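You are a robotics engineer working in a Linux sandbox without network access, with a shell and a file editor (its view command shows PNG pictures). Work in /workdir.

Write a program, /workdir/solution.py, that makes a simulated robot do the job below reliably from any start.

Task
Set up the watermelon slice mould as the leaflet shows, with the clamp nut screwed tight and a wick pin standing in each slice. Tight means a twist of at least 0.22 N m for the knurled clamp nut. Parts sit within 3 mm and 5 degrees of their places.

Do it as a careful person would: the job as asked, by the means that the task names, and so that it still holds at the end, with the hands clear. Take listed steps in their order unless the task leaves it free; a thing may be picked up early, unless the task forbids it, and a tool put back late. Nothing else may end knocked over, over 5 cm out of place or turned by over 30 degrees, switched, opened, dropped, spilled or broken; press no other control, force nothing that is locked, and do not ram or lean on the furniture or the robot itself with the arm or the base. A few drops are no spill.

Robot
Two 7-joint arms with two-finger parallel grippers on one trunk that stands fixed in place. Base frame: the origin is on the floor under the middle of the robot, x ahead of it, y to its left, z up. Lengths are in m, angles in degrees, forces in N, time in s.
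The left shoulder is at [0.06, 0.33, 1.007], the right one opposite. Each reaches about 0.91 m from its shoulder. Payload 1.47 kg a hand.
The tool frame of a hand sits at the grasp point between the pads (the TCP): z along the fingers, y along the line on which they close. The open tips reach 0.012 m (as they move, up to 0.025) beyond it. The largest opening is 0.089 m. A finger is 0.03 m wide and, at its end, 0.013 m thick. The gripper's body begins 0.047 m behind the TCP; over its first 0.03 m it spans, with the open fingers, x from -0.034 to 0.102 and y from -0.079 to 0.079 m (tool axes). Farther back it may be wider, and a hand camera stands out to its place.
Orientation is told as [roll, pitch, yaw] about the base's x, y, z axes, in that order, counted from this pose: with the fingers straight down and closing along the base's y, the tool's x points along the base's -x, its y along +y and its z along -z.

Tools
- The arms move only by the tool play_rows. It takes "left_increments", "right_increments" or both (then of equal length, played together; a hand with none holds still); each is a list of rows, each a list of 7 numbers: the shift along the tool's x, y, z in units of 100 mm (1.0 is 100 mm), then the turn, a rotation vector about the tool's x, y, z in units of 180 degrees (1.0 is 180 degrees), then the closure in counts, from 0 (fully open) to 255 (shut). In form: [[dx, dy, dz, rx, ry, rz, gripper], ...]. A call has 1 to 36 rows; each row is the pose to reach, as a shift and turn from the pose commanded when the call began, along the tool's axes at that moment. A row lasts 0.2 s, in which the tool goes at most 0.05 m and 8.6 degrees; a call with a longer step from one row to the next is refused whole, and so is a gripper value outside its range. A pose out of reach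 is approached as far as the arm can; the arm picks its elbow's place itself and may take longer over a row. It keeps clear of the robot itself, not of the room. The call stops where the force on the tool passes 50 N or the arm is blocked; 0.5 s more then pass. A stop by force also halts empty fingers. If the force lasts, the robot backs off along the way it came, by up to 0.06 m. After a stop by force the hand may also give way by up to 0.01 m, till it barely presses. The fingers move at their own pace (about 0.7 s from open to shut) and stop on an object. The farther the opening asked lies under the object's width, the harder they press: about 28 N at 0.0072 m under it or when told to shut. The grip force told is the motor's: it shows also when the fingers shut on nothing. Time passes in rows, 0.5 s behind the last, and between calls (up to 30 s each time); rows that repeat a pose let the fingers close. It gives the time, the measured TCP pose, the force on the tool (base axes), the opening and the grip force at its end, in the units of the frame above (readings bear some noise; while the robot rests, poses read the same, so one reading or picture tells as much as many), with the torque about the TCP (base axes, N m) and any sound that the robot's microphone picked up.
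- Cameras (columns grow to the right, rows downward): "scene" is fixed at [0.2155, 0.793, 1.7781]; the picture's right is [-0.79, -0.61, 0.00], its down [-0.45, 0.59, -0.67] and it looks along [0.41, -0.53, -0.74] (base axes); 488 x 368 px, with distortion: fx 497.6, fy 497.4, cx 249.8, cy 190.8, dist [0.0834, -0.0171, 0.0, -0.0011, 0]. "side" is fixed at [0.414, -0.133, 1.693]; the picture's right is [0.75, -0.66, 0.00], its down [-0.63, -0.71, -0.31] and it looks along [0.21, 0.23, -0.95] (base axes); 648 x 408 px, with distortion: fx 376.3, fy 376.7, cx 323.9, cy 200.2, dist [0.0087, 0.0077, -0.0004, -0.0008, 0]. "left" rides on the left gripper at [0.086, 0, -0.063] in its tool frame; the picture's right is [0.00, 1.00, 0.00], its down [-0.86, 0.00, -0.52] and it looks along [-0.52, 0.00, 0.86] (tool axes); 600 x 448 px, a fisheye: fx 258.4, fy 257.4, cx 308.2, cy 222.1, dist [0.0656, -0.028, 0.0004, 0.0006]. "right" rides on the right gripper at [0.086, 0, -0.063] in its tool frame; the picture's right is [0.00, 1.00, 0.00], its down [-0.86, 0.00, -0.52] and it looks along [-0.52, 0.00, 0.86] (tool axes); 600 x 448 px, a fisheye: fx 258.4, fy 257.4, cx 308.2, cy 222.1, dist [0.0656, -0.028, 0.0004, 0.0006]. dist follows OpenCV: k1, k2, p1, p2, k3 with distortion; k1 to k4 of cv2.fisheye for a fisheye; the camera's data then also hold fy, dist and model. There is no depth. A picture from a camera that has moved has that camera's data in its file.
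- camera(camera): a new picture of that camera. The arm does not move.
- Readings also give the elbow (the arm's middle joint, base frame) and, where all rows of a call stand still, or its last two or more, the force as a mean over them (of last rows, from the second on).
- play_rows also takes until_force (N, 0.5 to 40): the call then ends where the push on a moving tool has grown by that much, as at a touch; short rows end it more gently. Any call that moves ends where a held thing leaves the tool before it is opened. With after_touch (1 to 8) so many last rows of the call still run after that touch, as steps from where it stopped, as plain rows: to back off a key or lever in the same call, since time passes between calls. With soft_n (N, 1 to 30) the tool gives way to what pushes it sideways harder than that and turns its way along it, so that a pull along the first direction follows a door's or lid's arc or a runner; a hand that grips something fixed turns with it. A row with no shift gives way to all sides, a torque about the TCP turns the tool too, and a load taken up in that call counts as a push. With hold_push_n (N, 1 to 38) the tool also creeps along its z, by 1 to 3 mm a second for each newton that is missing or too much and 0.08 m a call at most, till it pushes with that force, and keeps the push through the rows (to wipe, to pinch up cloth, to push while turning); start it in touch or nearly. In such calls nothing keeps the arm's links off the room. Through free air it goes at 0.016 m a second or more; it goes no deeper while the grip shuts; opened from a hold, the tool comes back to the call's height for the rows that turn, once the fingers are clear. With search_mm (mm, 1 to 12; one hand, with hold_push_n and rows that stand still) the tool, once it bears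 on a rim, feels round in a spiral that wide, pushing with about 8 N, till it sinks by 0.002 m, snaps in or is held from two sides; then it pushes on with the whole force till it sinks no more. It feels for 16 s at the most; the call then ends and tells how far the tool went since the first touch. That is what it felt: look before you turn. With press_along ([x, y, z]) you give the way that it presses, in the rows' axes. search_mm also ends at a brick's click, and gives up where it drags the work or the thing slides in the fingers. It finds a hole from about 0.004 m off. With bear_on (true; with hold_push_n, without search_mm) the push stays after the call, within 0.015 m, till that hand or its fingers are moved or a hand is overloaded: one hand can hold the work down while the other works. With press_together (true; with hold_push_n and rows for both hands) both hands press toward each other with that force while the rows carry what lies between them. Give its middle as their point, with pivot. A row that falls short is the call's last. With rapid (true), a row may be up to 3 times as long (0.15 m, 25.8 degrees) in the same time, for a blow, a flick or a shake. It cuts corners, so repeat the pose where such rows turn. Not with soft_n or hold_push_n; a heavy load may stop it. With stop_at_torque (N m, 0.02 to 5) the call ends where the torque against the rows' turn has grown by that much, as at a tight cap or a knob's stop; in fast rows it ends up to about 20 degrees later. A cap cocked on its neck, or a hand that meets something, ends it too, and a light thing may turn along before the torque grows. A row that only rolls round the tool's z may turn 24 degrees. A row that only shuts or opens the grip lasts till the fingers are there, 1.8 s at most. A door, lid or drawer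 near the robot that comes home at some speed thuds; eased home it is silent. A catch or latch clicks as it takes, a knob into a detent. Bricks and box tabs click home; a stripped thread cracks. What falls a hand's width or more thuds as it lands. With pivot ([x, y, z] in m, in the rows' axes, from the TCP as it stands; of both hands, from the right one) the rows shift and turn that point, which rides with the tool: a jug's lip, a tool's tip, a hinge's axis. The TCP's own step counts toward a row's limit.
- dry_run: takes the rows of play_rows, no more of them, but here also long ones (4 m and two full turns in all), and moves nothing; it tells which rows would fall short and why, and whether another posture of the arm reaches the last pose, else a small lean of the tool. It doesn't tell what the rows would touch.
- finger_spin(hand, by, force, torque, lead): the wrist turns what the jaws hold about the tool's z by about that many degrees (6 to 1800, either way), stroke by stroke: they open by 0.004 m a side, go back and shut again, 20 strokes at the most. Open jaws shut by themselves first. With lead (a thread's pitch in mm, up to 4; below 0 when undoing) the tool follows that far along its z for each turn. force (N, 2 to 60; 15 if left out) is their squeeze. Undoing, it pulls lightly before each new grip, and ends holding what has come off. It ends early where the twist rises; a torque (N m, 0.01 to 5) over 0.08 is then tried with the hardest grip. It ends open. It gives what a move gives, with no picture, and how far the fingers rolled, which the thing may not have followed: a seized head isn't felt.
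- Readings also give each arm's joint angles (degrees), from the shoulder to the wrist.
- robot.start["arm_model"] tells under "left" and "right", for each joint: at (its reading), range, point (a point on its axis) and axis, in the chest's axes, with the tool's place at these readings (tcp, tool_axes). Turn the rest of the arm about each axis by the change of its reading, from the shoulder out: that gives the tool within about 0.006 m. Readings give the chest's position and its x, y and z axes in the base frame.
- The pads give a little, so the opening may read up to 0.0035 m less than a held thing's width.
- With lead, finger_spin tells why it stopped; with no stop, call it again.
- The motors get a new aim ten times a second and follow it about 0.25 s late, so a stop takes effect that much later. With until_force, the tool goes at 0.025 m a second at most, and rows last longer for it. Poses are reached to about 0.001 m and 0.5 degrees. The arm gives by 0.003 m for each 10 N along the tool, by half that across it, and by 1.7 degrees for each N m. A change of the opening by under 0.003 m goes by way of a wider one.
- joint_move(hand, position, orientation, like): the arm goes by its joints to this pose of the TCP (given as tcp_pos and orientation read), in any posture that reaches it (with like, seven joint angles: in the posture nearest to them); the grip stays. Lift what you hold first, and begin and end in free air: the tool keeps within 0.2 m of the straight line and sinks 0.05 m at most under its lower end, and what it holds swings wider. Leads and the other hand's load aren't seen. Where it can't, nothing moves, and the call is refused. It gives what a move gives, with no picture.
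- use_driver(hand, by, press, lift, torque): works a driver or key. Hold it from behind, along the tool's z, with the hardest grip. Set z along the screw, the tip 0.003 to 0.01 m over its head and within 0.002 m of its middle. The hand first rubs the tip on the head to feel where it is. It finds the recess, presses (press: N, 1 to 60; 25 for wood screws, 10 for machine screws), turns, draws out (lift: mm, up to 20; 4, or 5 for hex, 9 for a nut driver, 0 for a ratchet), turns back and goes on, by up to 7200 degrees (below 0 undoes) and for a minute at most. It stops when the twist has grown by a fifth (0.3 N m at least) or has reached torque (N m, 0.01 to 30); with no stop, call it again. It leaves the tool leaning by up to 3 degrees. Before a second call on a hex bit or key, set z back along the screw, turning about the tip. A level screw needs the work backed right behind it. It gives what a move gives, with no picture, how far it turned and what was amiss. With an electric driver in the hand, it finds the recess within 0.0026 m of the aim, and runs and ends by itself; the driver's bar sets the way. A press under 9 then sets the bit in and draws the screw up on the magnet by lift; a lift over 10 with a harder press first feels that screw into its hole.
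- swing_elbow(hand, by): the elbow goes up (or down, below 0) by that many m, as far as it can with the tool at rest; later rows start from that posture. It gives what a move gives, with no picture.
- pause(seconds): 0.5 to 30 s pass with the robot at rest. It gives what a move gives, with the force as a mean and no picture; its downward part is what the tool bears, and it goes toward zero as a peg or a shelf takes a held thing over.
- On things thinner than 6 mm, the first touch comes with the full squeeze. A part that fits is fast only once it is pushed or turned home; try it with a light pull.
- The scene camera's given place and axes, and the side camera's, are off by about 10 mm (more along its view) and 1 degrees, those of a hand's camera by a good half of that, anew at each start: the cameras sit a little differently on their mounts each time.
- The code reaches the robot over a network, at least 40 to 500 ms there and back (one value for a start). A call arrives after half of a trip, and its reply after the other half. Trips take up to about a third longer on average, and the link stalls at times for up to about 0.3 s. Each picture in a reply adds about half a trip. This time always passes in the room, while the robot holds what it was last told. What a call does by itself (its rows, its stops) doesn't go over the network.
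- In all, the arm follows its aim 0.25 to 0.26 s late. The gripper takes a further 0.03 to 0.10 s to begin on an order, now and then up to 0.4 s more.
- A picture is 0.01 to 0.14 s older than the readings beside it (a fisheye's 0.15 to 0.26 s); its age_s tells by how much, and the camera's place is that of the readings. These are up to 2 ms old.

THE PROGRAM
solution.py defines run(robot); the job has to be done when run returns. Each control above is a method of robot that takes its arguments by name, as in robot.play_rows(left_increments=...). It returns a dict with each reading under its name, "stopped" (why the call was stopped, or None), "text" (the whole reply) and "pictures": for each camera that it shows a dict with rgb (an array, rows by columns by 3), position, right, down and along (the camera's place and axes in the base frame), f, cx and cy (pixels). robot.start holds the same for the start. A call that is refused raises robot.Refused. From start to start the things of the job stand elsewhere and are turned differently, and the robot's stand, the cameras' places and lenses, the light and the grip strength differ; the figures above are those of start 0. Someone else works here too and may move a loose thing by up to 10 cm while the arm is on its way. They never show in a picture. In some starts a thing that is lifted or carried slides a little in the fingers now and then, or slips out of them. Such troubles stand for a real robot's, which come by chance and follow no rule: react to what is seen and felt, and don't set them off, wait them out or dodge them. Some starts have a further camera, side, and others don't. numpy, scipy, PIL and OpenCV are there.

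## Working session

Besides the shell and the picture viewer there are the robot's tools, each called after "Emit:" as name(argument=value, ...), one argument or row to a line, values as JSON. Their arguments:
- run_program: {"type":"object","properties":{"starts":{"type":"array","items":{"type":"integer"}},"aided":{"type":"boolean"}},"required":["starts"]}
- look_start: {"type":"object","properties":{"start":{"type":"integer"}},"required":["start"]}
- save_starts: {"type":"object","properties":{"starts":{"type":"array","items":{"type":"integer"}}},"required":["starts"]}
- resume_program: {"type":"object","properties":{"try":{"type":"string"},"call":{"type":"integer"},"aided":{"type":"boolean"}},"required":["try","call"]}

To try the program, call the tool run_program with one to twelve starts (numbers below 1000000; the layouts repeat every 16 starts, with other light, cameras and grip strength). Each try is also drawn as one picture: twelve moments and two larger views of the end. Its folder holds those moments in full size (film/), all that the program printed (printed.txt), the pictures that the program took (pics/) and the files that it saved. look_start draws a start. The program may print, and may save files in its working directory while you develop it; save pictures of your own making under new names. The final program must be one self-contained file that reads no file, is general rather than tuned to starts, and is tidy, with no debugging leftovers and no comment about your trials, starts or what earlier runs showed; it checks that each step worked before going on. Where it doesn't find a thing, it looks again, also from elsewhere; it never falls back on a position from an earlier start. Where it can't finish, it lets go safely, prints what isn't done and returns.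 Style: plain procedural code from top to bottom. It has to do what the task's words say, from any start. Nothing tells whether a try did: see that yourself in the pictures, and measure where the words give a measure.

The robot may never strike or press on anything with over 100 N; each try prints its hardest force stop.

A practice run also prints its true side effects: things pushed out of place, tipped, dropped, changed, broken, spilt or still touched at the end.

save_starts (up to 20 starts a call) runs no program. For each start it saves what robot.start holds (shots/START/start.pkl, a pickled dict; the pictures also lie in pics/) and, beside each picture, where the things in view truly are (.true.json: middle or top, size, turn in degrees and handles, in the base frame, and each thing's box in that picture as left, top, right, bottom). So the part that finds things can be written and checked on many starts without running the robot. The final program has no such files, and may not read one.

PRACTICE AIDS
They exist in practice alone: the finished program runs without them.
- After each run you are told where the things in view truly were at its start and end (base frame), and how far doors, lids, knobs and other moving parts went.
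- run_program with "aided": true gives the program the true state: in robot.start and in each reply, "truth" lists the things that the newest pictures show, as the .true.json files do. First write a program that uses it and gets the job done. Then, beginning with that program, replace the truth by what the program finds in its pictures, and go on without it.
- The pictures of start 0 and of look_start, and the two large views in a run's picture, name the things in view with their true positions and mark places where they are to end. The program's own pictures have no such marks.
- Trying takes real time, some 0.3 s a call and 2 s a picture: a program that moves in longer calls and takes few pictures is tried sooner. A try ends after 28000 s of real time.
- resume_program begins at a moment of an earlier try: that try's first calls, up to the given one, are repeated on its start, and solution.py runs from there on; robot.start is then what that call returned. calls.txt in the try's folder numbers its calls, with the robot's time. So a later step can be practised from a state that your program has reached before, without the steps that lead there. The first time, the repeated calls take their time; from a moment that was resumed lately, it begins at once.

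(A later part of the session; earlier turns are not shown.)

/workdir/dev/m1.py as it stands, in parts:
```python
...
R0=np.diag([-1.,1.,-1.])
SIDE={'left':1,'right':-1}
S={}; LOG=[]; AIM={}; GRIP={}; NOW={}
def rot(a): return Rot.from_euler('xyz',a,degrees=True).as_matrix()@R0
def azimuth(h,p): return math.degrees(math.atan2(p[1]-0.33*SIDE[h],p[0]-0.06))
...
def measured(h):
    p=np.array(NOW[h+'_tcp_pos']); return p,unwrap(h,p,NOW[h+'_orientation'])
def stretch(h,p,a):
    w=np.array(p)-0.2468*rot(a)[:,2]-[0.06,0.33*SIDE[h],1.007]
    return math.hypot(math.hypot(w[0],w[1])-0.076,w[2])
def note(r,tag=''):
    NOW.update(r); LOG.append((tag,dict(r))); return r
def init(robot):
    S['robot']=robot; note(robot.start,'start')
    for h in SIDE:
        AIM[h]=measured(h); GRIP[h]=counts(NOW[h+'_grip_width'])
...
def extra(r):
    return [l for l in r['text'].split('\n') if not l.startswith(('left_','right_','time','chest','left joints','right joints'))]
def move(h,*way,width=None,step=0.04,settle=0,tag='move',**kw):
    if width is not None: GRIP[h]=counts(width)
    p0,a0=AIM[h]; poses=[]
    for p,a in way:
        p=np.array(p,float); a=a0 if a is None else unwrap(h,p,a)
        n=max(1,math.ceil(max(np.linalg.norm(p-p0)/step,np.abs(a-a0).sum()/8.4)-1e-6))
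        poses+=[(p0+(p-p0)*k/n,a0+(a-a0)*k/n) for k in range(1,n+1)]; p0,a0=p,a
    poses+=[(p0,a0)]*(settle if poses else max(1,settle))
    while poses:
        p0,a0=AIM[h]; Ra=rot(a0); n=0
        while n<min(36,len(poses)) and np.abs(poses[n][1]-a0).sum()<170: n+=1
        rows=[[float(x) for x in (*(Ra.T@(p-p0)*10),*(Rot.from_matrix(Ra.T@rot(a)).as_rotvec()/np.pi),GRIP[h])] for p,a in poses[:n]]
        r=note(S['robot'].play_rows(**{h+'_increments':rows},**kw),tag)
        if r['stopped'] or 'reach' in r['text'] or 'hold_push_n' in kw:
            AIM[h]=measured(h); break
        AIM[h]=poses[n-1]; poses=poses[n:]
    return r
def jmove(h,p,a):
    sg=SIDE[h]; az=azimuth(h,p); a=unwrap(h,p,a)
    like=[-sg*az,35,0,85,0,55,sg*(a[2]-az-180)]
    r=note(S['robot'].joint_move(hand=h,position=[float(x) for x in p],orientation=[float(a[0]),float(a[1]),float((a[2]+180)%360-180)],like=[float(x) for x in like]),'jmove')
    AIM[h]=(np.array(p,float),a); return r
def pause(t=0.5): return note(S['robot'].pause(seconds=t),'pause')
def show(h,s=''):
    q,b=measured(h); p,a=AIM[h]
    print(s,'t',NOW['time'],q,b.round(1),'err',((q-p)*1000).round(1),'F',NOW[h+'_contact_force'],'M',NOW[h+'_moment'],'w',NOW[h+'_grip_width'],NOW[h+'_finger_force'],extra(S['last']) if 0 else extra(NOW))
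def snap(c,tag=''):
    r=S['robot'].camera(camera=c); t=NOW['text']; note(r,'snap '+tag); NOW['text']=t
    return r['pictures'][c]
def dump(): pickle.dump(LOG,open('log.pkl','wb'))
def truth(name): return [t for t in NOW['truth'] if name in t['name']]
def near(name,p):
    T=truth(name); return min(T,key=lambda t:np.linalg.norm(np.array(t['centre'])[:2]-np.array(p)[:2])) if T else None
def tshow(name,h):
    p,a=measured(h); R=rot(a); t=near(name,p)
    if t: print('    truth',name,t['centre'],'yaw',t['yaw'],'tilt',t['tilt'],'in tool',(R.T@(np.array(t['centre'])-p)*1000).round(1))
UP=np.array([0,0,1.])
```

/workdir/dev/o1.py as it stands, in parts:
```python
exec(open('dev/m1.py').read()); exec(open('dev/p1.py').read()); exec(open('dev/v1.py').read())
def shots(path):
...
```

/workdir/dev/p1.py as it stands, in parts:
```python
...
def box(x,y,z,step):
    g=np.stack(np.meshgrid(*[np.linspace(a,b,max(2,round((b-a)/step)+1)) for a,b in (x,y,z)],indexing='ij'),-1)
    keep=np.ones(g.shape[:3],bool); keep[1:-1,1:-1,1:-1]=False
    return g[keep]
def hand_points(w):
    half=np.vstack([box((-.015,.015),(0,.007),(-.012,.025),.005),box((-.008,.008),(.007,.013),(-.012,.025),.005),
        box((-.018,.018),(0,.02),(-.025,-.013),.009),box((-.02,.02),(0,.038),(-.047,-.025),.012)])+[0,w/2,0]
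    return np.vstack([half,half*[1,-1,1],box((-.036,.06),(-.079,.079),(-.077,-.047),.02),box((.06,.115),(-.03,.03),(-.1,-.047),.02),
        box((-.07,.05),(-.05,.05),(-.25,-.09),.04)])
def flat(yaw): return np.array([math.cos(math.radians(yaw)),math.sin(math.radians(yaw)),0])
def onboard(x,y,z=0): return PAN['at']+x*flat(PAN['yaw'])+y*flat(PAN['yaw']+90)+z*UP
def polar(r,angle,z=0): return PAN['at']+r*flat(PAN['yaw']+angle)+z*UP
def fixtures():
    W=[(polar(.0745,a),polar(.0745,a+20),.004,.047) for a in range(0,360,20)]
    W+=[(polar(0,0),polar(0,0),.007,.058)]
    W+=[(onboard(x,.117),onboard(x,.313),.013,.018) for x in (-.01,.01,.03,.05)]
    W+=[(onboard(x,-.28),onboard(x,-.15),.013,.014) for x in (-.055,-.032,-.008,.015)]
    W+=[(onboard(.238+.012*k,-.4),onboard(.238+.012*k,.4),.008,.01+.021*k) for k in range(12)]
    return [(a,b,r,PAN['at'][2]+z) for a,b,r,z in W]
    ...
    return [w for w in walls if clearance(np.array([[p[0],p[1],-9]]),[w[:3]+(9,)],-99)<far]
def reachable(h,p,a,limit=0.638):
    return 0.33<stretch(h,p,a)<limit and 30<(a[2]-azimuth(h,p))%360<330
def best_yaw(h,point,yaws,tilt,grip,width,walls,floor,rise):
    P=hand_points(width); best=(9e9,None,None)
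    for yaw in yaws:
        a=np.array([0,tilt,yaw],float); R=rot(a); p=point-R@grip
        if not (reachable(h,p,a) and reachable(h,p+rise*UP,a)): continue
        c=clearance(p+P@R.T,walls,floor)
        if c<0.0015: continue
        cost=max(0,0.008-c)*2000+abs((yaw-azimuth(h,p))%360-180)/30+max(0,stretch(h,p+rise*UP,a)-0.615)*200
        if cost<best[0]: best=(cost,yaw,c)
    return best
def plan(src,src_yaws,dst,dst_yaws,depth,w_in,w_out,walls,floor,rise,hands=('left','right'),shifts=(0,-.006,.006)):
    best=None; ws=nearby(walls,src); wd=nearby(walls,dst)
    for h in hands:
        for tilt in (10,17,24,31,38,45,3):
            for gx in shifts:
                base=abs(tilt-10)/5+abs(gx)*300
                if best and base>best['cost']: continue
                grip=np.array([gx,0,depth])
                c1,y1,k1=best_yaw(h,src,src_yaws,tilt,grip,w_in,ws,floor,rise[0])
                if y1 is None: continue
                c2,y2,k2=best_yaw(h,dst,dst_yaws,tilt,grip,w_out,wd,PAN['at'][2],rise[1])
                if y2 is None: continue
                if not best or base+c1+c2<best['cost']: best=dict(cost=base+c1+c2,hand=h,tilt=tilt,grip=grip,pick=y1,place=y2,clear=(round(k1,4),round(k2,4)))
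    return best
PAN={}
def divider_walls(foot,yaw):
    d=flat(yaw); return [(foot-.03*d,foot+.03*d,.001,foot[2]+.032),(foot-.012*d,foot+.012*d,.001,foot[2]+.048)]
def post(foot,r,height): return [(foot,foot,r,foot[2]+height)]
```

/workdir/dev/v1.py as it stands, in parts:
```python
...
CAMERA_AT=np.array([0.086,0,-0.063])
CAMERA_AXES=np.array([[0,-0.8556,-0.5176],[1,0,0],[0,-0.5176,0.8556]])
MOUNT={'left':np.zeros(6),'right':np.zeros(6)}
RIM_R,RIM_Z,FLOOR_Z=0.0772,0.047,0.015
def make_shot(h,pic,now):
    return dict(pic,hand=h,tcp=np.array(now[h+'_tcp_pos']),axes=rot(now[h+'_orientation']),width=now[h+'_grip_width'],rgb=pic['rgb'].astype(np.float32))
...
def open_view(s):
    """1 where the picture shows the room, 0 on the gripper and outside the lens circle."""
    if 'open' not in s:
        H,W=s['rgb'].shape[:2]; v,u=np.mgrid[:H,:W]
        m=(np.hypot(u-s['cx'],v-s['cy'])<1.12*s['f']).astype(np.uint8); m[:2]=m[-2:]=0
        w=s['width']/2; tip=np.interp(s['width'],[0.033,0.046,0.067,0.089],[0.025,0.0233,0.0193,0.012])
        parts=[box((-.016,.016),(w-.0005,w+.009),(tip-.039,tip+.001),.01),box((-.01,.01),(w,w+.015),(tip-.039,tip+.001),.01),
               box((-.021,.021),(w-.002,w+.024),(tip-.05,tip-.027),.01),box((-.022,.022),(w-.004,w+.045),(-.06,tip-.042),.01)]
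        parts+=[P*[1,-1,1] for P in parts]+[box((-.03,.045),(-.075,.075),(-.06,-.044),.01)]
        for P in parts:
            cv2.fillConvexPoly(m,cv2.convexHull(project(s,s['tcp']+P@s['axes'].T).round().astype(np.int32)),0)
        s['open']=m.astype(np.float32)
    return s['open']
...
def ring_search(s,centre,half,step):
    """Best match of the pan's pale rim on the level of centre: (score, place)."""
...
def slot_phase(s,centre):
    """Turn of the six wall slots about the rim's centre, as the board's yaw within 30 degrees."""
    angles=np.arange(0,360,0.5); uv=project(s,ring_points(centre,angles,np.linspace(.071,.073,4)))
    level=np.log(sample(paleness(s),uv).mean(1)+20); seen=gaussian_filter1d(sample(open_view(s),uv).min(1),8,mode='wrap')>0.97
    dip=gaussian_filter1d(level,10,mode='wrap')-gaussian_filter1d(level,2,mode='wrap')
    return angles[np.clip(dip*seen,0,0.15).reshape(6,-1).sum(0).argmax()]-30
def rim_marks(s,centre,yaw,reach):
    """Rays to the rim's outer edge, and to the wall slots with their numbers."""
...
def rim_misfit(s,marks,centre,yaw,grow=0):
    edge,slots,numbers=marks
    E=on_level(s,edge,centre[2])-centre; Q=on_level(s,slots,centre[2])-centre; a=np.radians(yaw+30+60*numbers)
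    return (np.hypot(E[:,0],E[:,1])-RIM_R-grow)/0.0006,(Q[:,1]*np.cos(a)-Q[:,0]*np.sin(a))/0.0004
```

View /workdir/v/a.png

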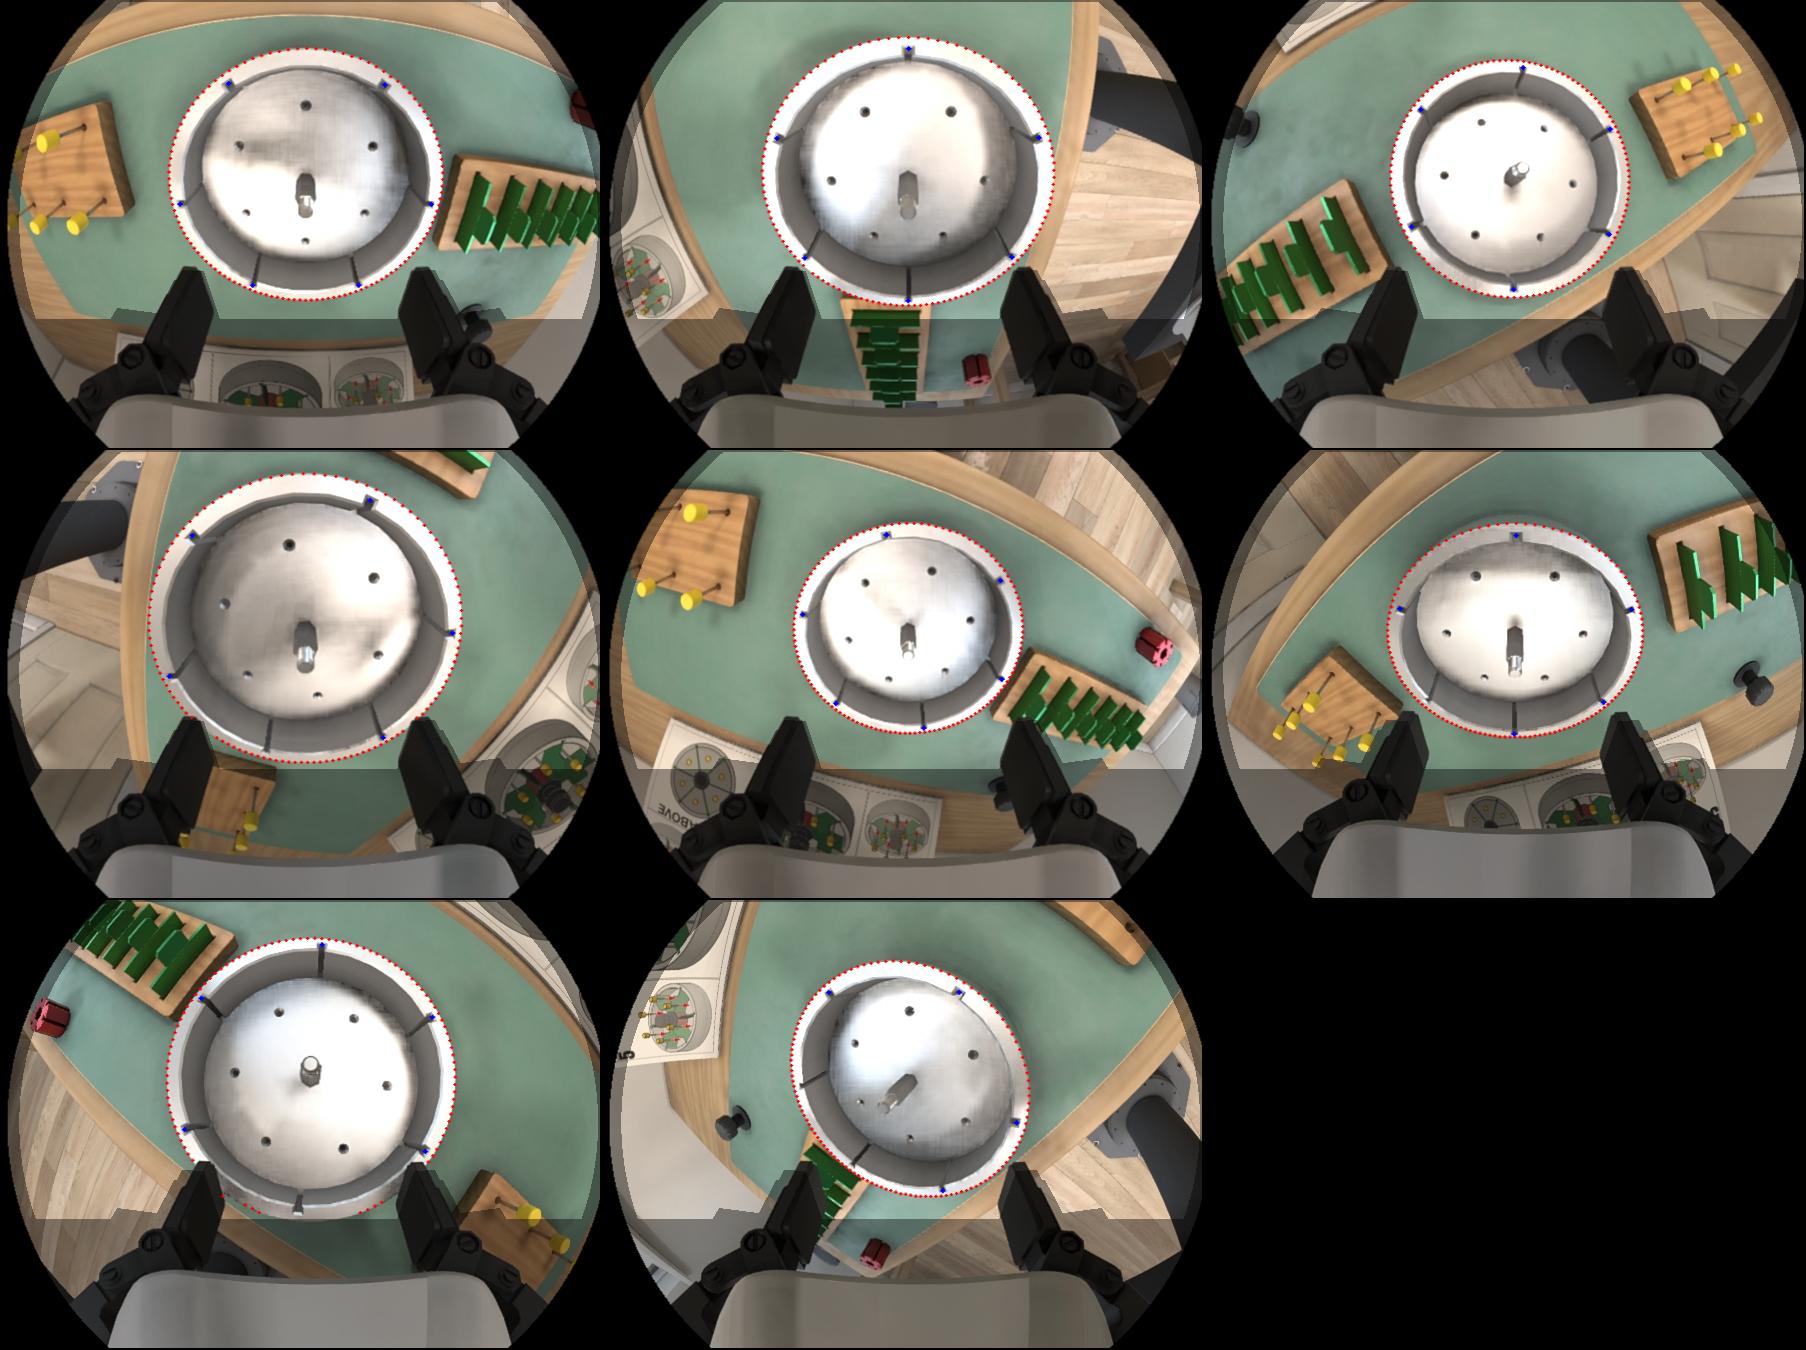

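```bash
cd /workdir; python3 - <<'EOF'
s=open('dev/v1.py').read()
s=s.replace("[box((-.03,.045),(-.075,.075),(-.06,-.044),.01)]","[box((-.03,.034),(-.075,.075),(-.06,-.046),.01)]")
open('dev/v1.py','w').write(s)
s=open('dev/p1.py').read()
s=s.replace("box((-.015,.015),(0,.007),(-.012,.025),.005),box((-.008,.008),(.007,.013),(-.012,.025),.005),","box((-.015,.015),(0,.013),(-.012,.025),.005),")
s=s.replace("limit=0.638","limit=0.642").replace("(10,17,24,31,38,45,3)","(10,17,3,24,31,38,45,52)").replace("if c<0.0015: continue","if c<0.0005: continue")
open('dev/p1.py','w').write(s)
s=open('dev/m1.py').read()
s=s.replace("""        if r['stopped'] or 'reach' in r['text'] or 'hold_push_n' in kw:
            AIM[h]=measured(h); break
""","""        if r['stopped'] or 'reach' in r['text'] or 'hold_push_n' in kw:
            q,b=measured(h); end,turn=poses[n-1]; d=end-p0
            if 'on the row' in r['text'] and d@d>1e-8 and len(way)==1:
                k=(q-p0)@d/(d@d); AIM[h]=(p0+k*d,a0+k*(turn-a0))
            else: AIM[h]=(q,b); ADRIFT.add(h); print('!! stop',tag,extra(r),r['stopped'])
            break
""").replace("GRIP={};","GRIP={}; ADRIFT=set();").replace("AIM[h]=(np.array(p,float),a); return r","AIM[h]=(np.array(p,float),a); ADRIFT.discard(h); return r")
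s=s.replace("poses+=[(p0+(p-p0)*k/n,a0+(a-a0)*k/n) for k in range(1,n+1)]","poses+=[within_reach(h,p0+(p-p0)*k/n,a0+(a-a0)*k/n) for k in range(1,n)]+[(p,a)]")
s=s.replace("def note(","def within_reach(h,p,a): return p-max(0,stretch(h,p,a)-0.647)*flat(azimuth(h,p)),a\ndef note(")
open('dev/m1.py','w').write(s)
EOF
cat > dev/j1.py <<'EOF'
# ---- job (aided)
def look(h,tag=''): return make_shot(h,snap(h,tag),NOW)
def other(h): return 'left' if h=='right' else 'right'
def rest_pose(h): return np.array([0.5,0.4*SIDE[h],1.0]),np.array([0,0,180.])
def safe_z(): return PAN['at'][2]+0.14
def travel(h,p,a,width=None,settle=2,tag='travel'):
    o=other(h)
    if np.linalg.norm(AIM[o][0]-rest_pose(o)[0])>0.02: go(o,*rest_pose(o),settle=0)
    return go(h,p,a,width,settle,tag)
def go(h,p,a,width=None,settle=2,tag='go'):
    q,b=AIM[h]; z=safe_z(); way=[]
    if q[2]<z-0.003: way.append((q+(z-q[2])*UP,None))
    if h in ADRIFT:
        if way: move(h,*way); way=[]
        jmove(h,*AIM[h])
    if p[2]<z-0.003: way.append((p+(z-p[2])*UP,a))
    elif way and width is not None: move(h,*way); way=[]
    return move(h,*way,(p,a),width=width,settle=settle,tag=tag)
def view_pose(h,target,tilt,spin,dist,up=0.2,lean=0):
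    az=azimuth(h,target)
    for lean in range(lean,60,4):
        R=Rot.from_rotvec(-math.radians(lean)*flat(az+90)).as_matrix()@rot([0,tilt,az+180+spin])
        d=CAMERA_AXES[:,2]-up*CAMERA_AXES[:,1]
        p=target-R@(CAMERA_AT+dist*d/np.linalg.norm(d)); a=Rot.from_matrix(R@R0).as_euler('xyz',degrees=True)
        if stretch(h,p,a)<0.63: break
    return p,a
def find_rim(s,centre,half,depth,step):
    return max((ring_search(s,centre+dz*UP,half,step) for dz in np.arange(-depth,depth+1e-6,depth/5)),key=lambda m:m[0])
def bundle(views,x):
    def misfit(x):
        MOUNT.update(left=x[:6],right=x[6:12])
        return np.concatenate([e for s in views for e in rim_misfit(s,s['marks'],x[12:15],math.degrees(x[15]),x[16])]+[x[:12]/np.tile([.01]*3+[.012]*3,2),[x[16]/0.0002]])
    x=least_squares(misfit,x,loss='soft_l1',x_scale=1e-3).x; misfit(x); return x
def calibrate(centre):
    views=[]
    for h in('right','left'):
        for tilt,spin,dist,lean in((12,-85,.17,0),(12,0,.27,0),(50,0,.2,0),(5,0,.155,0),(12,85,.17,12)):
            travel(h,*view_pose(h,centre,tilt,spin,dist,lean=lean)); show(h,'cal'); s=look(h,'cal')
            score,c=find_rim(s,centre,0.03,0.025,0.0015); yaw=slot_phase(s,c); s['marks']=rim_marks(s,c,yaw,0.003); s['yaw']=yaw; print('   ',round(score,2),c,yaw,len(s['marks'][0]),s['marks'][2])
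            views.append(s)
    x=np.r_[np.zeros(12),centre,math.radians(np.median([s['yaw'] for s in views])),0]
    for k in range(3):
        x=bundle(views,x)
        for s in views: s['marks']=rim_marks(s,x[12:15],math.degrees(x[15]),0.002)
    print('calibration',x*1000)
    PAN.update(at=x[12:15]-RIM_Z*UP,yaw=math.degrees(x[15]))
def track_pan(s):
    c=PAN['at']+RIM_Z*UP; x=np.array([c[0],c[1],math.radians(PAN['yaw'])]); x0=x.copy()
    for reach in(0.004,0.002):
        marks=rim_marks(s,np.array([x[0],x[1],c[2]]),math.degrees(x[2]),reach)
        f=lambda x:np.concatenate([*rim_misfit(s,marks,np.array([x[0],x[1],c[2]]),math.degrees(x[2])),(x-x0)/[.002,.002,.003]])
        x=least_squares(f,x,loss='cauchy',f_scale=0.7,x_scale=1e-3).x
    print('    pan',x*1000,len(marks[0]),marks[2],[t['centre'] for t in truth('pan')])
    if len(marks[0])>25: PAN.update(at=np.array([x[0],x[1],PAN['at'][2]]),yaw=math.degrees(x[2]))
def tpose(name,p):
    t=near(name,p); return np.array([*t['centre'][:2],t['foot_top_z'][0]]),t['yaw'],t['tilt']
def transfer(name,foot,yaw,step,height,dst,dst_yaw,g,depth,w_in,w_out,walls,hover,sink,shifts,exact,carry):
    for attempt in range(3):
        pl=plan(foot+g*UP,np.arange(0,360,step)+yaw,dst()+g*UP,np.arange(0,360,step)+dst_yaw+PAN['yaw'],depth,w_in,w_out,walls,foot[2],(0.07,carry-dst()[2]),shifts=shifts); print(name,pl)
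        h=pl['hand']; a=np.array([0,pl['tilt'],pl['pick']]); p=foot+g*UP-rot(a)@pl['grip']
        travel(h,p+0.06*UP,a,width=w_in); s=look(h,name+' pre')
        if exact: break
        f2,yaw,tilt=tpose(name,foot); d=np.linalg.norm(f2-foot); foot=f2
        if d<0.002: break
        print('!! moved',d)
    move(h,(p+0.008*UP,a),step=0.025); move(h,(p,a),step=0.003,settle=1); show(h,'at')
    move(h,width=0.0); show(h,'shut'); tshow(name,h)
    q,c=measured(h); rel=rot(c).T@(foot-q)
    if name!='pin': rel[1]=0
    r=move(h,(p+(carry-foot[2])*UP,a),settle=1,step=0.03); show(h,'lift'); s=look(h,name+' lift'); tshow(name,h)
    t0=near(name,AIM[h][0]); q,c=measured(h); in0=rot(c).T@(np.array(t0['centre'])-q)
    b=np.array([0,pl['tilt'],pl['place']]); t=dst()-rot(b)@rel
    if not r['stopped']: r=move(h,(t+(carry-dst()[2])*UP,b),(t+(hover+0.008)*UP,b),settle=2); show(h,'hover')
    s=look(h,name+' hover'); tshow(name,h); track_pan(s)
    t1=near(name,AIM[h][0]); q,c=measured(h); in1=rot(c).T@(np.array(t1['centre'])-q)
    want=rel+rot(b).T@(height/2*UP)
    if NOW[h+'_grip_width']<0.0012 or r['stopped'] or np.linalg.norm(in1-want)>(0.0035 if name=='pin' else 0.0022):
        print('!! TROUBLE',name,(in0-want)*1000,(in1-want)*1000,t1,r['stopped']); snap('scene')
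        if NOW[h+'_grip_width']<0.0012 or r['stopped']: return None
        rel=rel+in1-want
    for dx,dy in((0,0),(0.002,0),(-0.002,0),(0,0.002),(0,-0.002),(0.004,0),(-0.004,0)):
        t=dst()-rot(b)@rel+dx*flat(b[2])+dy*flat(b[2]+90)
        move(h,(t+(hover+0.004)*UP,b),step=0.003)
        move(h,(t+(sink-0.002)*UP,b),step=0.0025,until_force=3); show(h,'down'); tshow(name,h)
        left=measured(h)[0][2]-t[2]-sink
        if left<0.0025: break
        print('!! blocked',left); look(h,name+' blocked'); move(h,(AIM[h][0]+0.005*UP,b))
    else: return None
    move(h,width=w_out); move(h,(AIM[h][0]+[0,0,0.055],None),settle=1,step=0.025); s=look(h,name+' left'); tshow(name,h); track_pan(s)
    return h
def run(robot):
    init(robot)
    try: job()
    finally: dump()
def job():
    jmove('right',*rest_pose('right')); h='left'
    jmove(h,[0.56,0.12,1.0],[0,35,165]); move(h,settle=2); s=look(h,'survey')
    score,c=find_rim(s,np.array([0.7,0.05,0.79]),0.25,0.075,0.003); print('survey',score,c)
    PAN.update(at=c-RIM_Z*UP,yaw=0.); calibrate(c); snap('scene')
    rack=lambda i:onboard(.02,.125+.036*i); spots=[(x,y) for y in(-.16,-.215,-.27) for x in(.01,-.05)]
    W=lambda L,g: sum([g(p) for p in L],[])
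    wp=lambda i:W([onboard(*p) for p in spots[i:]],lambda p:post(p,.007,.06)); wr=lambda i:W([rack(k) for k in range(i,6)],lambda p:divider_walls(p,PAN['yaw']))
    core,yaw,tilt=tpose('core',PAN['at']); nut=tpose('nut',PAN['at'])[0]; z0=PAN['at'][2]
    if tilt>20: print('lying'); return
    if not transfer('core',core,yaw+30,60,.032,lambda:polar(0,0,.015),0,.023,.015,.054,.044,fixtures()+wp(0)+wr(0)+post(nut,.019,.038),.043,0,(0,-.006,.006),False,z0+.075): return
    done=lambda ths:post(polar(0,0,.015),.017,.032)+W(ths,lambda th:divider_walls(polar(.0425,th,.015),th+PAN['yaw']))
    order=(270,330,30,90,210,150)
    for i,th in enumerate(order):
        if not transfer('divider',rack(i),PAN['yaw'],180,.048,lambda:polar(.0425,th,.015),th,.036,.015,.018,.009,fixtures()+wp(0)+wr(i+1)+post(nut,.019,.038)+done(order[:i]),.032,0,(0,),True,z0+.075): return
    snap('scene'); nut=tpose('nut',PAN['at'])[0]
    if not transfer('nut',nut,0,15,.038,lambda:polar(0,0,.054),0,.030,.017,.05,.042,fixtures()+wp(0)+done(order),.005,0,(0,-.006,.006),False,z0+.075): return
    h='left'; p=polar(0,0,.054+.038+.010); a=np.array([0,0,azimuth(h,p)+180])
    while stretch(h,p,a)>0.646: a[1]+=0.5
    b=a.copy()
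    while stretch(h,p+0.035*UP,b)>0.644: b[1]+=1
    c=b.copy()
    while stretch(h,p+0.05*UP,c)>0.644: c[1]+=1
    travel(h,p+0.04*UP,c,width=0.046,settle=0); move(h,(p+0.012*UP,b),step=0.02); move(h,(p,a),step=0.004,settle=1); show(h,'over nut')
    for i in range(4):
        r=note(S['robot'].finger_spin(hand=h,by=1800,force=15,torque=0.35,lead=1.25),'spin'); AIM[h]=measured(h); ADRIFT.add(h); show(h,'spin'); print(NOW['left_joint angles'],near('nut',p))
        if r['stopped']: break
    q,b=AIM[h]; move(h,(q+0.03*UP-0.004*flat(azimuth(h,q)),b),width=NOW[h+'_grip_width']); q=AIM[h][0]
    move(h,(q+0.04*UP-0.03*flat(azimuth(h,q)),b)); jmove(h,AIM[h][0],[0,15,azimuth(h,q)+180]); track_pan(look(h,'nut tight'))
    holes=[60,0,120,180,300,240]
    for i,th in enumerate(holes):
        walls=fixtures()+wp(i+1)+done(order)+post(polar(0,0,.047),.016,.038)+W(holes[:i],lambda t:post(polar(.048,t,.001),.007,.06))
        if not transfer('pin',onboard(*spots[i]),0,15,.06,lambda:polar(.048,th,.006),0,.055,.019,.028,.0155,walls,.009,0,(0,-.004,-.008,.004,.008),True,z0+.072): return
    for h in SIDE: go(h,*rest_pose(h))
    print('DONE')
EOF
cat dev/m1.py dev/p1.py dev/v1.py dev/j1.py > solution.py
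```

```text
(no output)
```

Emit:
run_program(
  starts=[16,17,27],
  aided=true,
)

```text
start 16: the program ran to its end; ended at 115 s after 65 calls; force stops 0; side effects: none; picture: runs/014_start16/film.png
truly, at the start (base frame, m): grooved mould core middle [0.609, 0.356, 0.755], turned 53.0 degrees; mould divider middle [0.705, 0.385, 0.763], turned 0.0 degrees; mould divider middle [0.705, 0.349, 0.763], turned 0.0 degrees; mould divider middle [0.705, 0.313, 0.763], turned 0.0 degrees; mould divider middle [0.705, 0.277, 0.763], turned 0.0 degrees; mould divider middle [0.705, 0.241, 0.763], turned 0.0 degrees; mould divider middle [0.705, 0.205, 0.763], turned 0.0 degrees; wick pin middle [0.634, -0.081, 0.769], turned 0.0 degrees; wick pin middle [0.636, -0.136, 0.769], turned 0.0 degrees; wick pin middle [0.635, -0.189, 0.769], turned 0.0 degrees; wick pin middle [0.695, -0.079, 0.769], turned 0.0 degrees; wick pin middle [0.695, -0.134, 0.769], turned 0.0 degrees; wick pin middle [0.694, -0.19, 0.769], turned 0.0 degrees; knurled clamp nut middle [0.842, -0.103, 0.758], turned 138.0 degrees; slice mould pan middle [0.685, 0.08, 0.768], turned -90.0 degrees
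truly, at the end (base frame, m): grooved mould core middle [0.685, 0.08, 0.77], turned 30.0 degrees; mould divider middle [0.705, 0.385, 0.763], turned 0.0 degrees; mould divider middle [0.705, 0.349, 0.763], turned 0.0 degrees; mould divider middle [0.705, 0.313, 0.763], turned 0.0 degrees; mould divider middle [0.705, 0.277, 0.763], turned 0.0 degrees; mould divider middle [0.718, 0.168, 0.758], turned -12.0 degrees; mould divider middle [0.685, 0.037, 0.778], turned -90.0 degrees; wick pin middle [0.634, -0.081, 0.769], turned 0.0 degrees; wick pin middle [0.636, -0.136, 0.769], turned 0.0 degrees; wick pin middle [0.635, -0.189, 0.769], turned 0.0 degrees; wick pin middle [0.695, -0.079, 0.769], turned 0.0 degrees; wick pin middle [0.695, -0.134, 0.769], turned 0.0 degrees; wick pin middle [0.694, -0.19, 0.769], turned 0.0 degrees; knurled clamp nut middle [0.842, -0.103, 0.758], turned 138.0 degrees; slice mould pan middle [0.685, 0.08, 0.768], turned -90.0 degrees; mould board middle [0.735, 0.08, 0.743], turned -90.0 degrees
] err [-1.1 -0.4  0.8] F [-0.2, -0.8, -1.2] M [-0.01, 0.02, -0.02] w 0.0022 25.5 []
    truth divider [0.684, 0.038, 0.819] yaw -90.0 tilt 0 in tool [-0.8  0.1 26.5]
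    pan [685.0726  79.4044  -0.6251] 75 [3 4 5] [[0.685, 0.08, 0.768]]
down t 98.8 [0.6851 0.0382 0.8049] [ 0.   2.9 90. ] err [0.1 0.1 0. ] F [-0.7, 0.5, 0.2] M [0.01, 0.0, 0.0] w 0.0022 24.6 ["stopped in row 16 (left hand): the force on the tool changed by as much as was asked; the commanded pose now lies on the row's line, as far along as the tool got"]
    truth divider [0.685, 0.037, 0.778] yaw -90.0 tilt 0 in tool [-0.2  0.1 26.9]
    truth divider [0.685, 0.037, 0.778] yaw -90.0 tilt 0 in tool [-3.2 -0.2 83. ]
    pan [684.961   79.283   -5.9029] 77 [3 4 5] [[0.685, 0.08, 0.768]]
divider {'cost': np.float64(5.560389400130734), 'hand': 'left', 'tilt': 10, 'grip': array([0.   , 0.   , 0.015]), 'pick': np.float64(179.66178774104267), 'place': np.float64(509.66178774104264), 'clear': (np.float64(0.0055), np.float64(0.0079))}
at t 109.0 [0.7029 0.2399 0.7894] [  0.1  10.1 179.7] err [-0.4 -0.3  0.1] F [0.3, -0.7, 0.2] M [-0.02, -0.06, 0.01] w 0.0178 0.0 []
shut t 110.5 [0.703  0.2404 0.7895] [  0.   10.2 179.7] err [-0.3  0.2  0.2] F [-0.4, 0.4, -0.3] M [0.03, 0.0, 0.07] w 0.0027 24.8 []
    truth divider [0.705, 0.24, 0.763] yaw 0.0 tilt 0 in tool [-2.7  0.4 26.4]
lift t 112.0 [0.7036 0.239  0.8638] [  0.1  10.2 179.7] err [ 0.3 -1.2 -0.5] F [0.2, -0.8, -0.4] M [0.0, 0.01, -0.01] w 0.0027 24.6 []
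    truth divider [0.706, 0.239, 0.837] yaw 0.0 tilt 0 in tool [-2.4 -0.1 26.8]
!! stop move ['stopped in row 8 (left hand): the held thing left the tool; the commanded pose is now the measured one'] stopped in row 8 (left hand): the held thing left the tool; the commanded pose is now the measured one
hover t 114.3 [0.7182 0.0593 0.8492] [ -0.1   9.6 149.7] err [0. 0. 0.] F [0.4, 0.7, -0.9] M [-0.01, -0.01, -0.02] w 0.0 23.0 ['stopped in row 8 (left hand): the held thing left the tool; the commanded pose is now the measured one']
    truth divider [0.685, 0.037, 0.778] yaw -90.0 tilt 0 in tool [-29.   36.1  67.2]
    pan [685.5599  80.316   -5.1354] 70 [0 4 5] [[0.685, 0.08, 0.768]]
!! TROUBLE divider [-0.3846 -0.0593 -0.2827] [-27.0446  36.1214  40.1518] {'name': 'mould divider', 'centre': [0.685, 0.037, 0.778], 'size': [0.06, 0.002, 0.048], 'yaw': -90.0, 'tilt': 0, 'foot_top_z': [0.754, 0.802]} stopped in row 8 (left hand): the held thing left the tool; the commanded pose is now the measured one

start 17: the program ran to its end; ended at 117 s after 65 calls; force stops 2, the hardest at 56 N; side effects: mould core is still touched; picture: runs/014_start17/film.png
truly, at the start (base frame, m): grooved mould core middle [0.64, 0.418, 0.746], turned -90.0 degrees; mould divider middle [0.655, 0.335, 0.763], turned 0.0 degrees; mould divider middle [0.655, 0.299, 0.763], turned 0.0 degrees; mould divider middle [0.655, 0.263, 0.763], turned 0.0 degrees; mould divider middle [0.655, 0.227, 0.763], turned 0.0 degrees; mould divider middle [0.655, 0.191, 0.763], turned 0.0 degrees; mould divider middle [0.655, 0.155, 0.763], turned 0.0 degrees; wick pin middle [0.584, -0.131, 0.769], turned 0.0 degrees; wick pin middle [0.586, -0.186, 0.769], turned 0.0 degrees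; wick pin middle [0.585, -0.239, 0.769], turned 0.0 degrees; wick pin middle [0.645, -0.129, 0.769], turned 0.0 degrees; wick pin middle [0.645, -0.184, 0.769], turned 0.0 degrees; wick pin middle [0.644, -0.24, 0.769], turned 0.0 degrees; knurled clamp nut middle [0.539, -0.13, 0.758], turned -13.0 degrees; door middle [-0.05, -0.622, 0.999], turned to 0.0 degrees (shut 0.0, open 100.0)
truly, at the end (base frame, m): grooved mould core middle [0.636, 0.029, 0.806], turned -90.0 degrees; mould divider middle [0.655, 0.335, 0.763], turned 0.0 degrees; mould divider middle [0.655, 0.299, 0.763], turned 0.0 degrees; mould divider middle [0.655, 0.263, 0.763], turned 0.0 degrees; mould divider middle [0.655, 0.227, 0.763], turned 0.0 degrees; mould divider middle [0.655, 0.191, 0.763], turned 0.0 degrees; mould divider middle [0.655, 0.155, 0.763], turned 0.0 degrees; wick pin middle [0.584, -0.131, 0.769], turned 0.0 degrees; wick pin middle [0.586, -0.186, 0.769], turned 0.0 degrees; wick pin middle [0.585, -0.239, 0.769], turned 0.0 degrees; wick pin middle [0.644, -0.129, 0.769], turned 0.0 degrees; wick pin middle [0.645, -0.184, 0.769], turned 0.0 degrees; wick pin middle [0.644, -0.24, 0.769], turned 0.0 degrees; knurled clamp nut middle [0.539, -0.13, 0.758], turned -13.0 degrees; slice mould pan middle [0.635, 0.03, 0.768], turned -90.0 degrees; mould board middle [0.685, 0.03, 0.743], turned -90.0 degrees
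truly, parts that move: door turns from 0 (shut) to 100 (open) degrees: 0 at the start, 0 to 0 on the way, 0 at the end
row 4 (left hand): the force on the tool changed by as much as was asked; the commanded pose now lies on the row's line, as far along as the tool got"]
    truth core [0.631, 0.028, 0.813] yaw -90.0 tilt 0 in tool [ 2.2 -0.7 18.8]
!! blocked 0.04320156871203673
down t 93.8 [0.6294 0.0299 0.7987] [  0.    9.7 179.5] err [-2.2 -0.1  0. ] F [2.5, 2.3, -0.2] M [0.0, 0.0, 0.02] w 0.0336 27.7 ['stops so far: 2, the hardest at 56 N', "stopped in row 17 (left hand): the force on the tool changed by as much as was asked; the commanded pose now lies on the row's line, as far along as the tool got"]
    truth core [0.635, 0.03, 0.781] yaw -90.0 tilt 0 in tool [ 2.5 -0.1 18.4]
!! blocked 0.010701568712036647
down t 100.0 [0.6279 0.0261 0.8311] [  0.1   9.7 179.5] err [-1.7 -1.9  0. ] F [-0.6, -0.6, 0.7] M [0.02, -0.02, -0.01] w 0.0336 27.7 ['stops so far: 2, the hardest at 56 N', "stopped in row 4 (left hand): the force on the tool changed by as much as was asked; the commanded pose now lies on the row's line, as far along as the tool got"]
    truth core [0.633, 0.026, 0.813] yaw -90.0 tilt 0 in tool [ 2.   0.  18.7]
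!! blocked 0.04310156871203663
down t 105.2 [0.6277 0.0306 0.8193] [  0.1   9.7 179.5] err [-1.9 -1.4  0. ] F [1.5, -0.4, 0.4] M [-0.04, -0.05, -0.03] w 0.0336 28.1 ['stops so far: 2, the hardest at 56 N', "stopped in row 8 (left hand): the force on the tool changed by as much as was asked; the commanded pose now lies on the row's line, as far along as the tool got"]
    truth core [0.633, 0.031, 0.801] yaw -90.0 tilt 0 in tool [ 2.1 -0.5 18.9]
!! blocked 0.03130156871203671
down t 109.9 [0.6237 0.0282 0.8313] [  0.1   9.7 179.5] err [-1.9 -1.8  0. ] F [-0.2, -0.3, 0.3] M [-0.01, -0.01, 0.02] w 0.0336 27.4 ['stops so far: 2, the hardest at 56 N', "stopped in row 4 (left hand): the force on the tool changed by as much as was asked; the commanded pose now lies on the row's line, as far along as the tool got"]
    truth core [0.629, 0.028, 0.813] yaw -90.0 tilt 0 in tool [ 2.1  0.1 18.9]
!! blocked 0.04330156871203672
down t 115.3 [0.6315 0.0287 0.8192] [  0.1   9.7 179.5] err [-2.1 -1.3  0. ] F [0.1, 0.0, 0.0] M [0.03, -0.01, -0.01] w 0.0336 27.4 ['stops so far: 2, the hardest at 56 N', "stopped in row 8 (left hand): the force on the tool changed by as much as was asked; the commanded pose now lies on the row's line, as far along as the tool got"]
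    truth core [0.637, 0.029, 0.801] yaw -90.0 tilt 0 in tool [ 2.4 -0.4 18.9]
!! blocked 0.03120156871203672

start 27: the program ran to its end; ended at 510 s after 243 calls; force stops 0; side effects: mould pin0 is still touched; picture: runs/014_start27/film.png
truly, at the start (base frame, m): grooved mould core middle [0.677, 0.305, 0.755], turned -18.0 degrees; mould divider middle [0.755, 0.385, 0.763], turned 0.0 degrees; mould divider middle [0.755, 0.349, 0.763], turned 0.0 degrees; mould divider middle [0.755, 0.313, 0.763], turned 0.0 degrees; mould divider middle [0.755, 0.277, 0.763], turned 0.0 degrees; mould divider middle [0.755, 0.241, 0.763], turned 0.0 degrees; mould divider middle [0.755, 0.205, 0.763], turned 0.0 degrees; wick pin middle [0.684, -0.081, 0.769], turned 0.0 degrees; wick pin middle [0.686, -0.136, 0.769], turned 0.0 degrees; wick pin middle [0.685, -0.189, 0.769], turned 0.0 degrees; wick pin middle [0.745, -0.079, 0.769], turned 0.0 degrees; wick pin middle [0.745, -0.134, 0.769], turned 0.0 degrees; wick pin middle [0.744, -0.19, 0.769], turned 0.0 degrees; knurled clamp nut middle [0.859, 0.178, 0.758], turned 153.0 degrees
truly, at the end (base frame, m): grooved mould core middle [0.74, 0.086, 0.77], turned -37.0 degrees; mould divider middle [0.705, 0.111, 0.778], turned -36.0 degrees; mould divider middle [0.7, 0.069, 0.778], turned 23.0 degrees; mould divider middle [0.744, 0.128, 0.778], turned -96.0 degrees; mould divider middle [0.778, 0.103, 0.778], turned 23.0 degrees; mould divider middle [0.774, 0.06, 0.778], turned -37.0 degrees; mould divider middle [0.734, 0.043, 0.778], turned -97.0 degrees; wick pin middle [0.79, 0.084, 0.788], turned -3.0 degrees; wick pin middle [0.686, -0.136, 0.769], turned 0.0 degrees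; wick pin middle [0.686, -0.189, 0.769], turned 0.0 degrees; wick pin middle [0.766, 0.125, 0.774], turned -14.0 degrees; wick pin middle [0.745, -0.134, 0.769], turned 0.0 degrees; wick pin middle [0.744, -0.19, 0.769], turned 0.0 degrees; knurled clamp nut middle [0.739, 0.086, 0.805], turned 169.0 degrees; slice mould pan middle [0.739, 0.086, 0.768], turned -97.0 degrees; mould board middle [0.785, 0.08, 0.743], turned -90.0 degrees
ol [-18.9   0.2  41. ]
!! blocked 0.009127255431039316
down t 488.4 [0.786  0.0858 0.8293] [  0.   24.1 150. ] err [-0.5  0.   0. ] F [-0.9, -0.6, 0.7] M [-0.02, 0.01, 0.0] w 0.0119 27.9 ["stopped in row 4 (left hand): the force on the tool changed by as much as was asked; the commanded pose now lies on the row's line, as far along as the tool got"]
    truth pin [0.785, 0.086, 0.784] yaw -3.0 tilt 3 in tool [-19.4   0.3  41. ]
!! blocked 0.009327255431039405
down t 492.5 [0.79   0.0838 0.8292] [  0.1  24.1 150. ] err [0. 0. 0.] F [0.3, 0.5, 0.3] M [-0.02, -0.02, 0.03] w 0.0119 28.2 ["stopped in row 4 (left hand): the force on the tool changed by as much as was asked; the commanded pose now lies on the row's line, as far along as the tool got"]
    truth pin [0.789, 0.084, 0.784] yaw -3.0 tilt 3 in tool [-19.3   0.3  40.9]
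!! blocked 0.009227255431039416
down t 496.5 [0.787  0.0832 0.8292] [  0.   24.1 150. ] err [-0.3  0.2  0. ] F [1.2, 0.0, 1.3] M [-0.03, -0.02, -0.02] w 0.0119 28.2 ["stopped in row 4 (left hand): the force on the tool changed by as much as was asked; the commanded pose now lies on the row's line, as far along as the tool got"]
    truth pin [0.786, 0.083, 0.784] yaw -3.0 tilt 3 in tool [-19.2   0.7  40.9]
!! blocked 0.009227255431039416
down t 500.6 [0.7895 0.0872 0.8294] [  0.   24.1 150. ] err [0.3 0.7 0. ] F [0.2, 0.2, -0.3] M [-0.04, -0.02, 0.02] w 0.0119 27.9 ["stopped in row 4 (left hand): the force on the tool changed by as much as was asked; the commanded pose now lies on the row's line, as far along as the tool got"]
    truth pin [0.789, 0.087, 0.784] yaw -3.0 tilt 4 in tool [-18.8   0.4  41.3]
!! blocked 0.009427255431039394
down t 504.6 [0.7844 0.0865 0.8293] [  0.  24. 150.] err [-0.4 -0.2  0. ] F [0.3, 0.3, 0.4] M [-0.01, 0.02, -0.01] w 0.0119 28.3 ["stopped in row 3 (left hand): the force on the tool changed by as much as was asked; the commanded pose now lies on the row's line, as far along as the tool got"]
    truth pin [0.783, 0.087, 0.784] yaw -3.0 tilt 4 in tool [-19.8   0.3  40.8]
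!! blocked 0.009327255431039405
down t 509.0 [0.791  0.0833 0.8292] [  0.   24.1 150. ] err [-0.7  0.5  0. ] F [0.8, -0.1, 0.1] M [-0.04, -0.04, -0.01] w 0.0119 28.3 ["stopped in row 5 (left hand): the force on the tool changed by as much as was asked; the commanded pose now lies on the row's line, as far along as the tool got"]
    truth pin [0.79, 0.083, 0.784] yaw -3.0 tilt 4 in tool [-19.1   0.8  41. ]
!! blocked 0.009227255431039416
```

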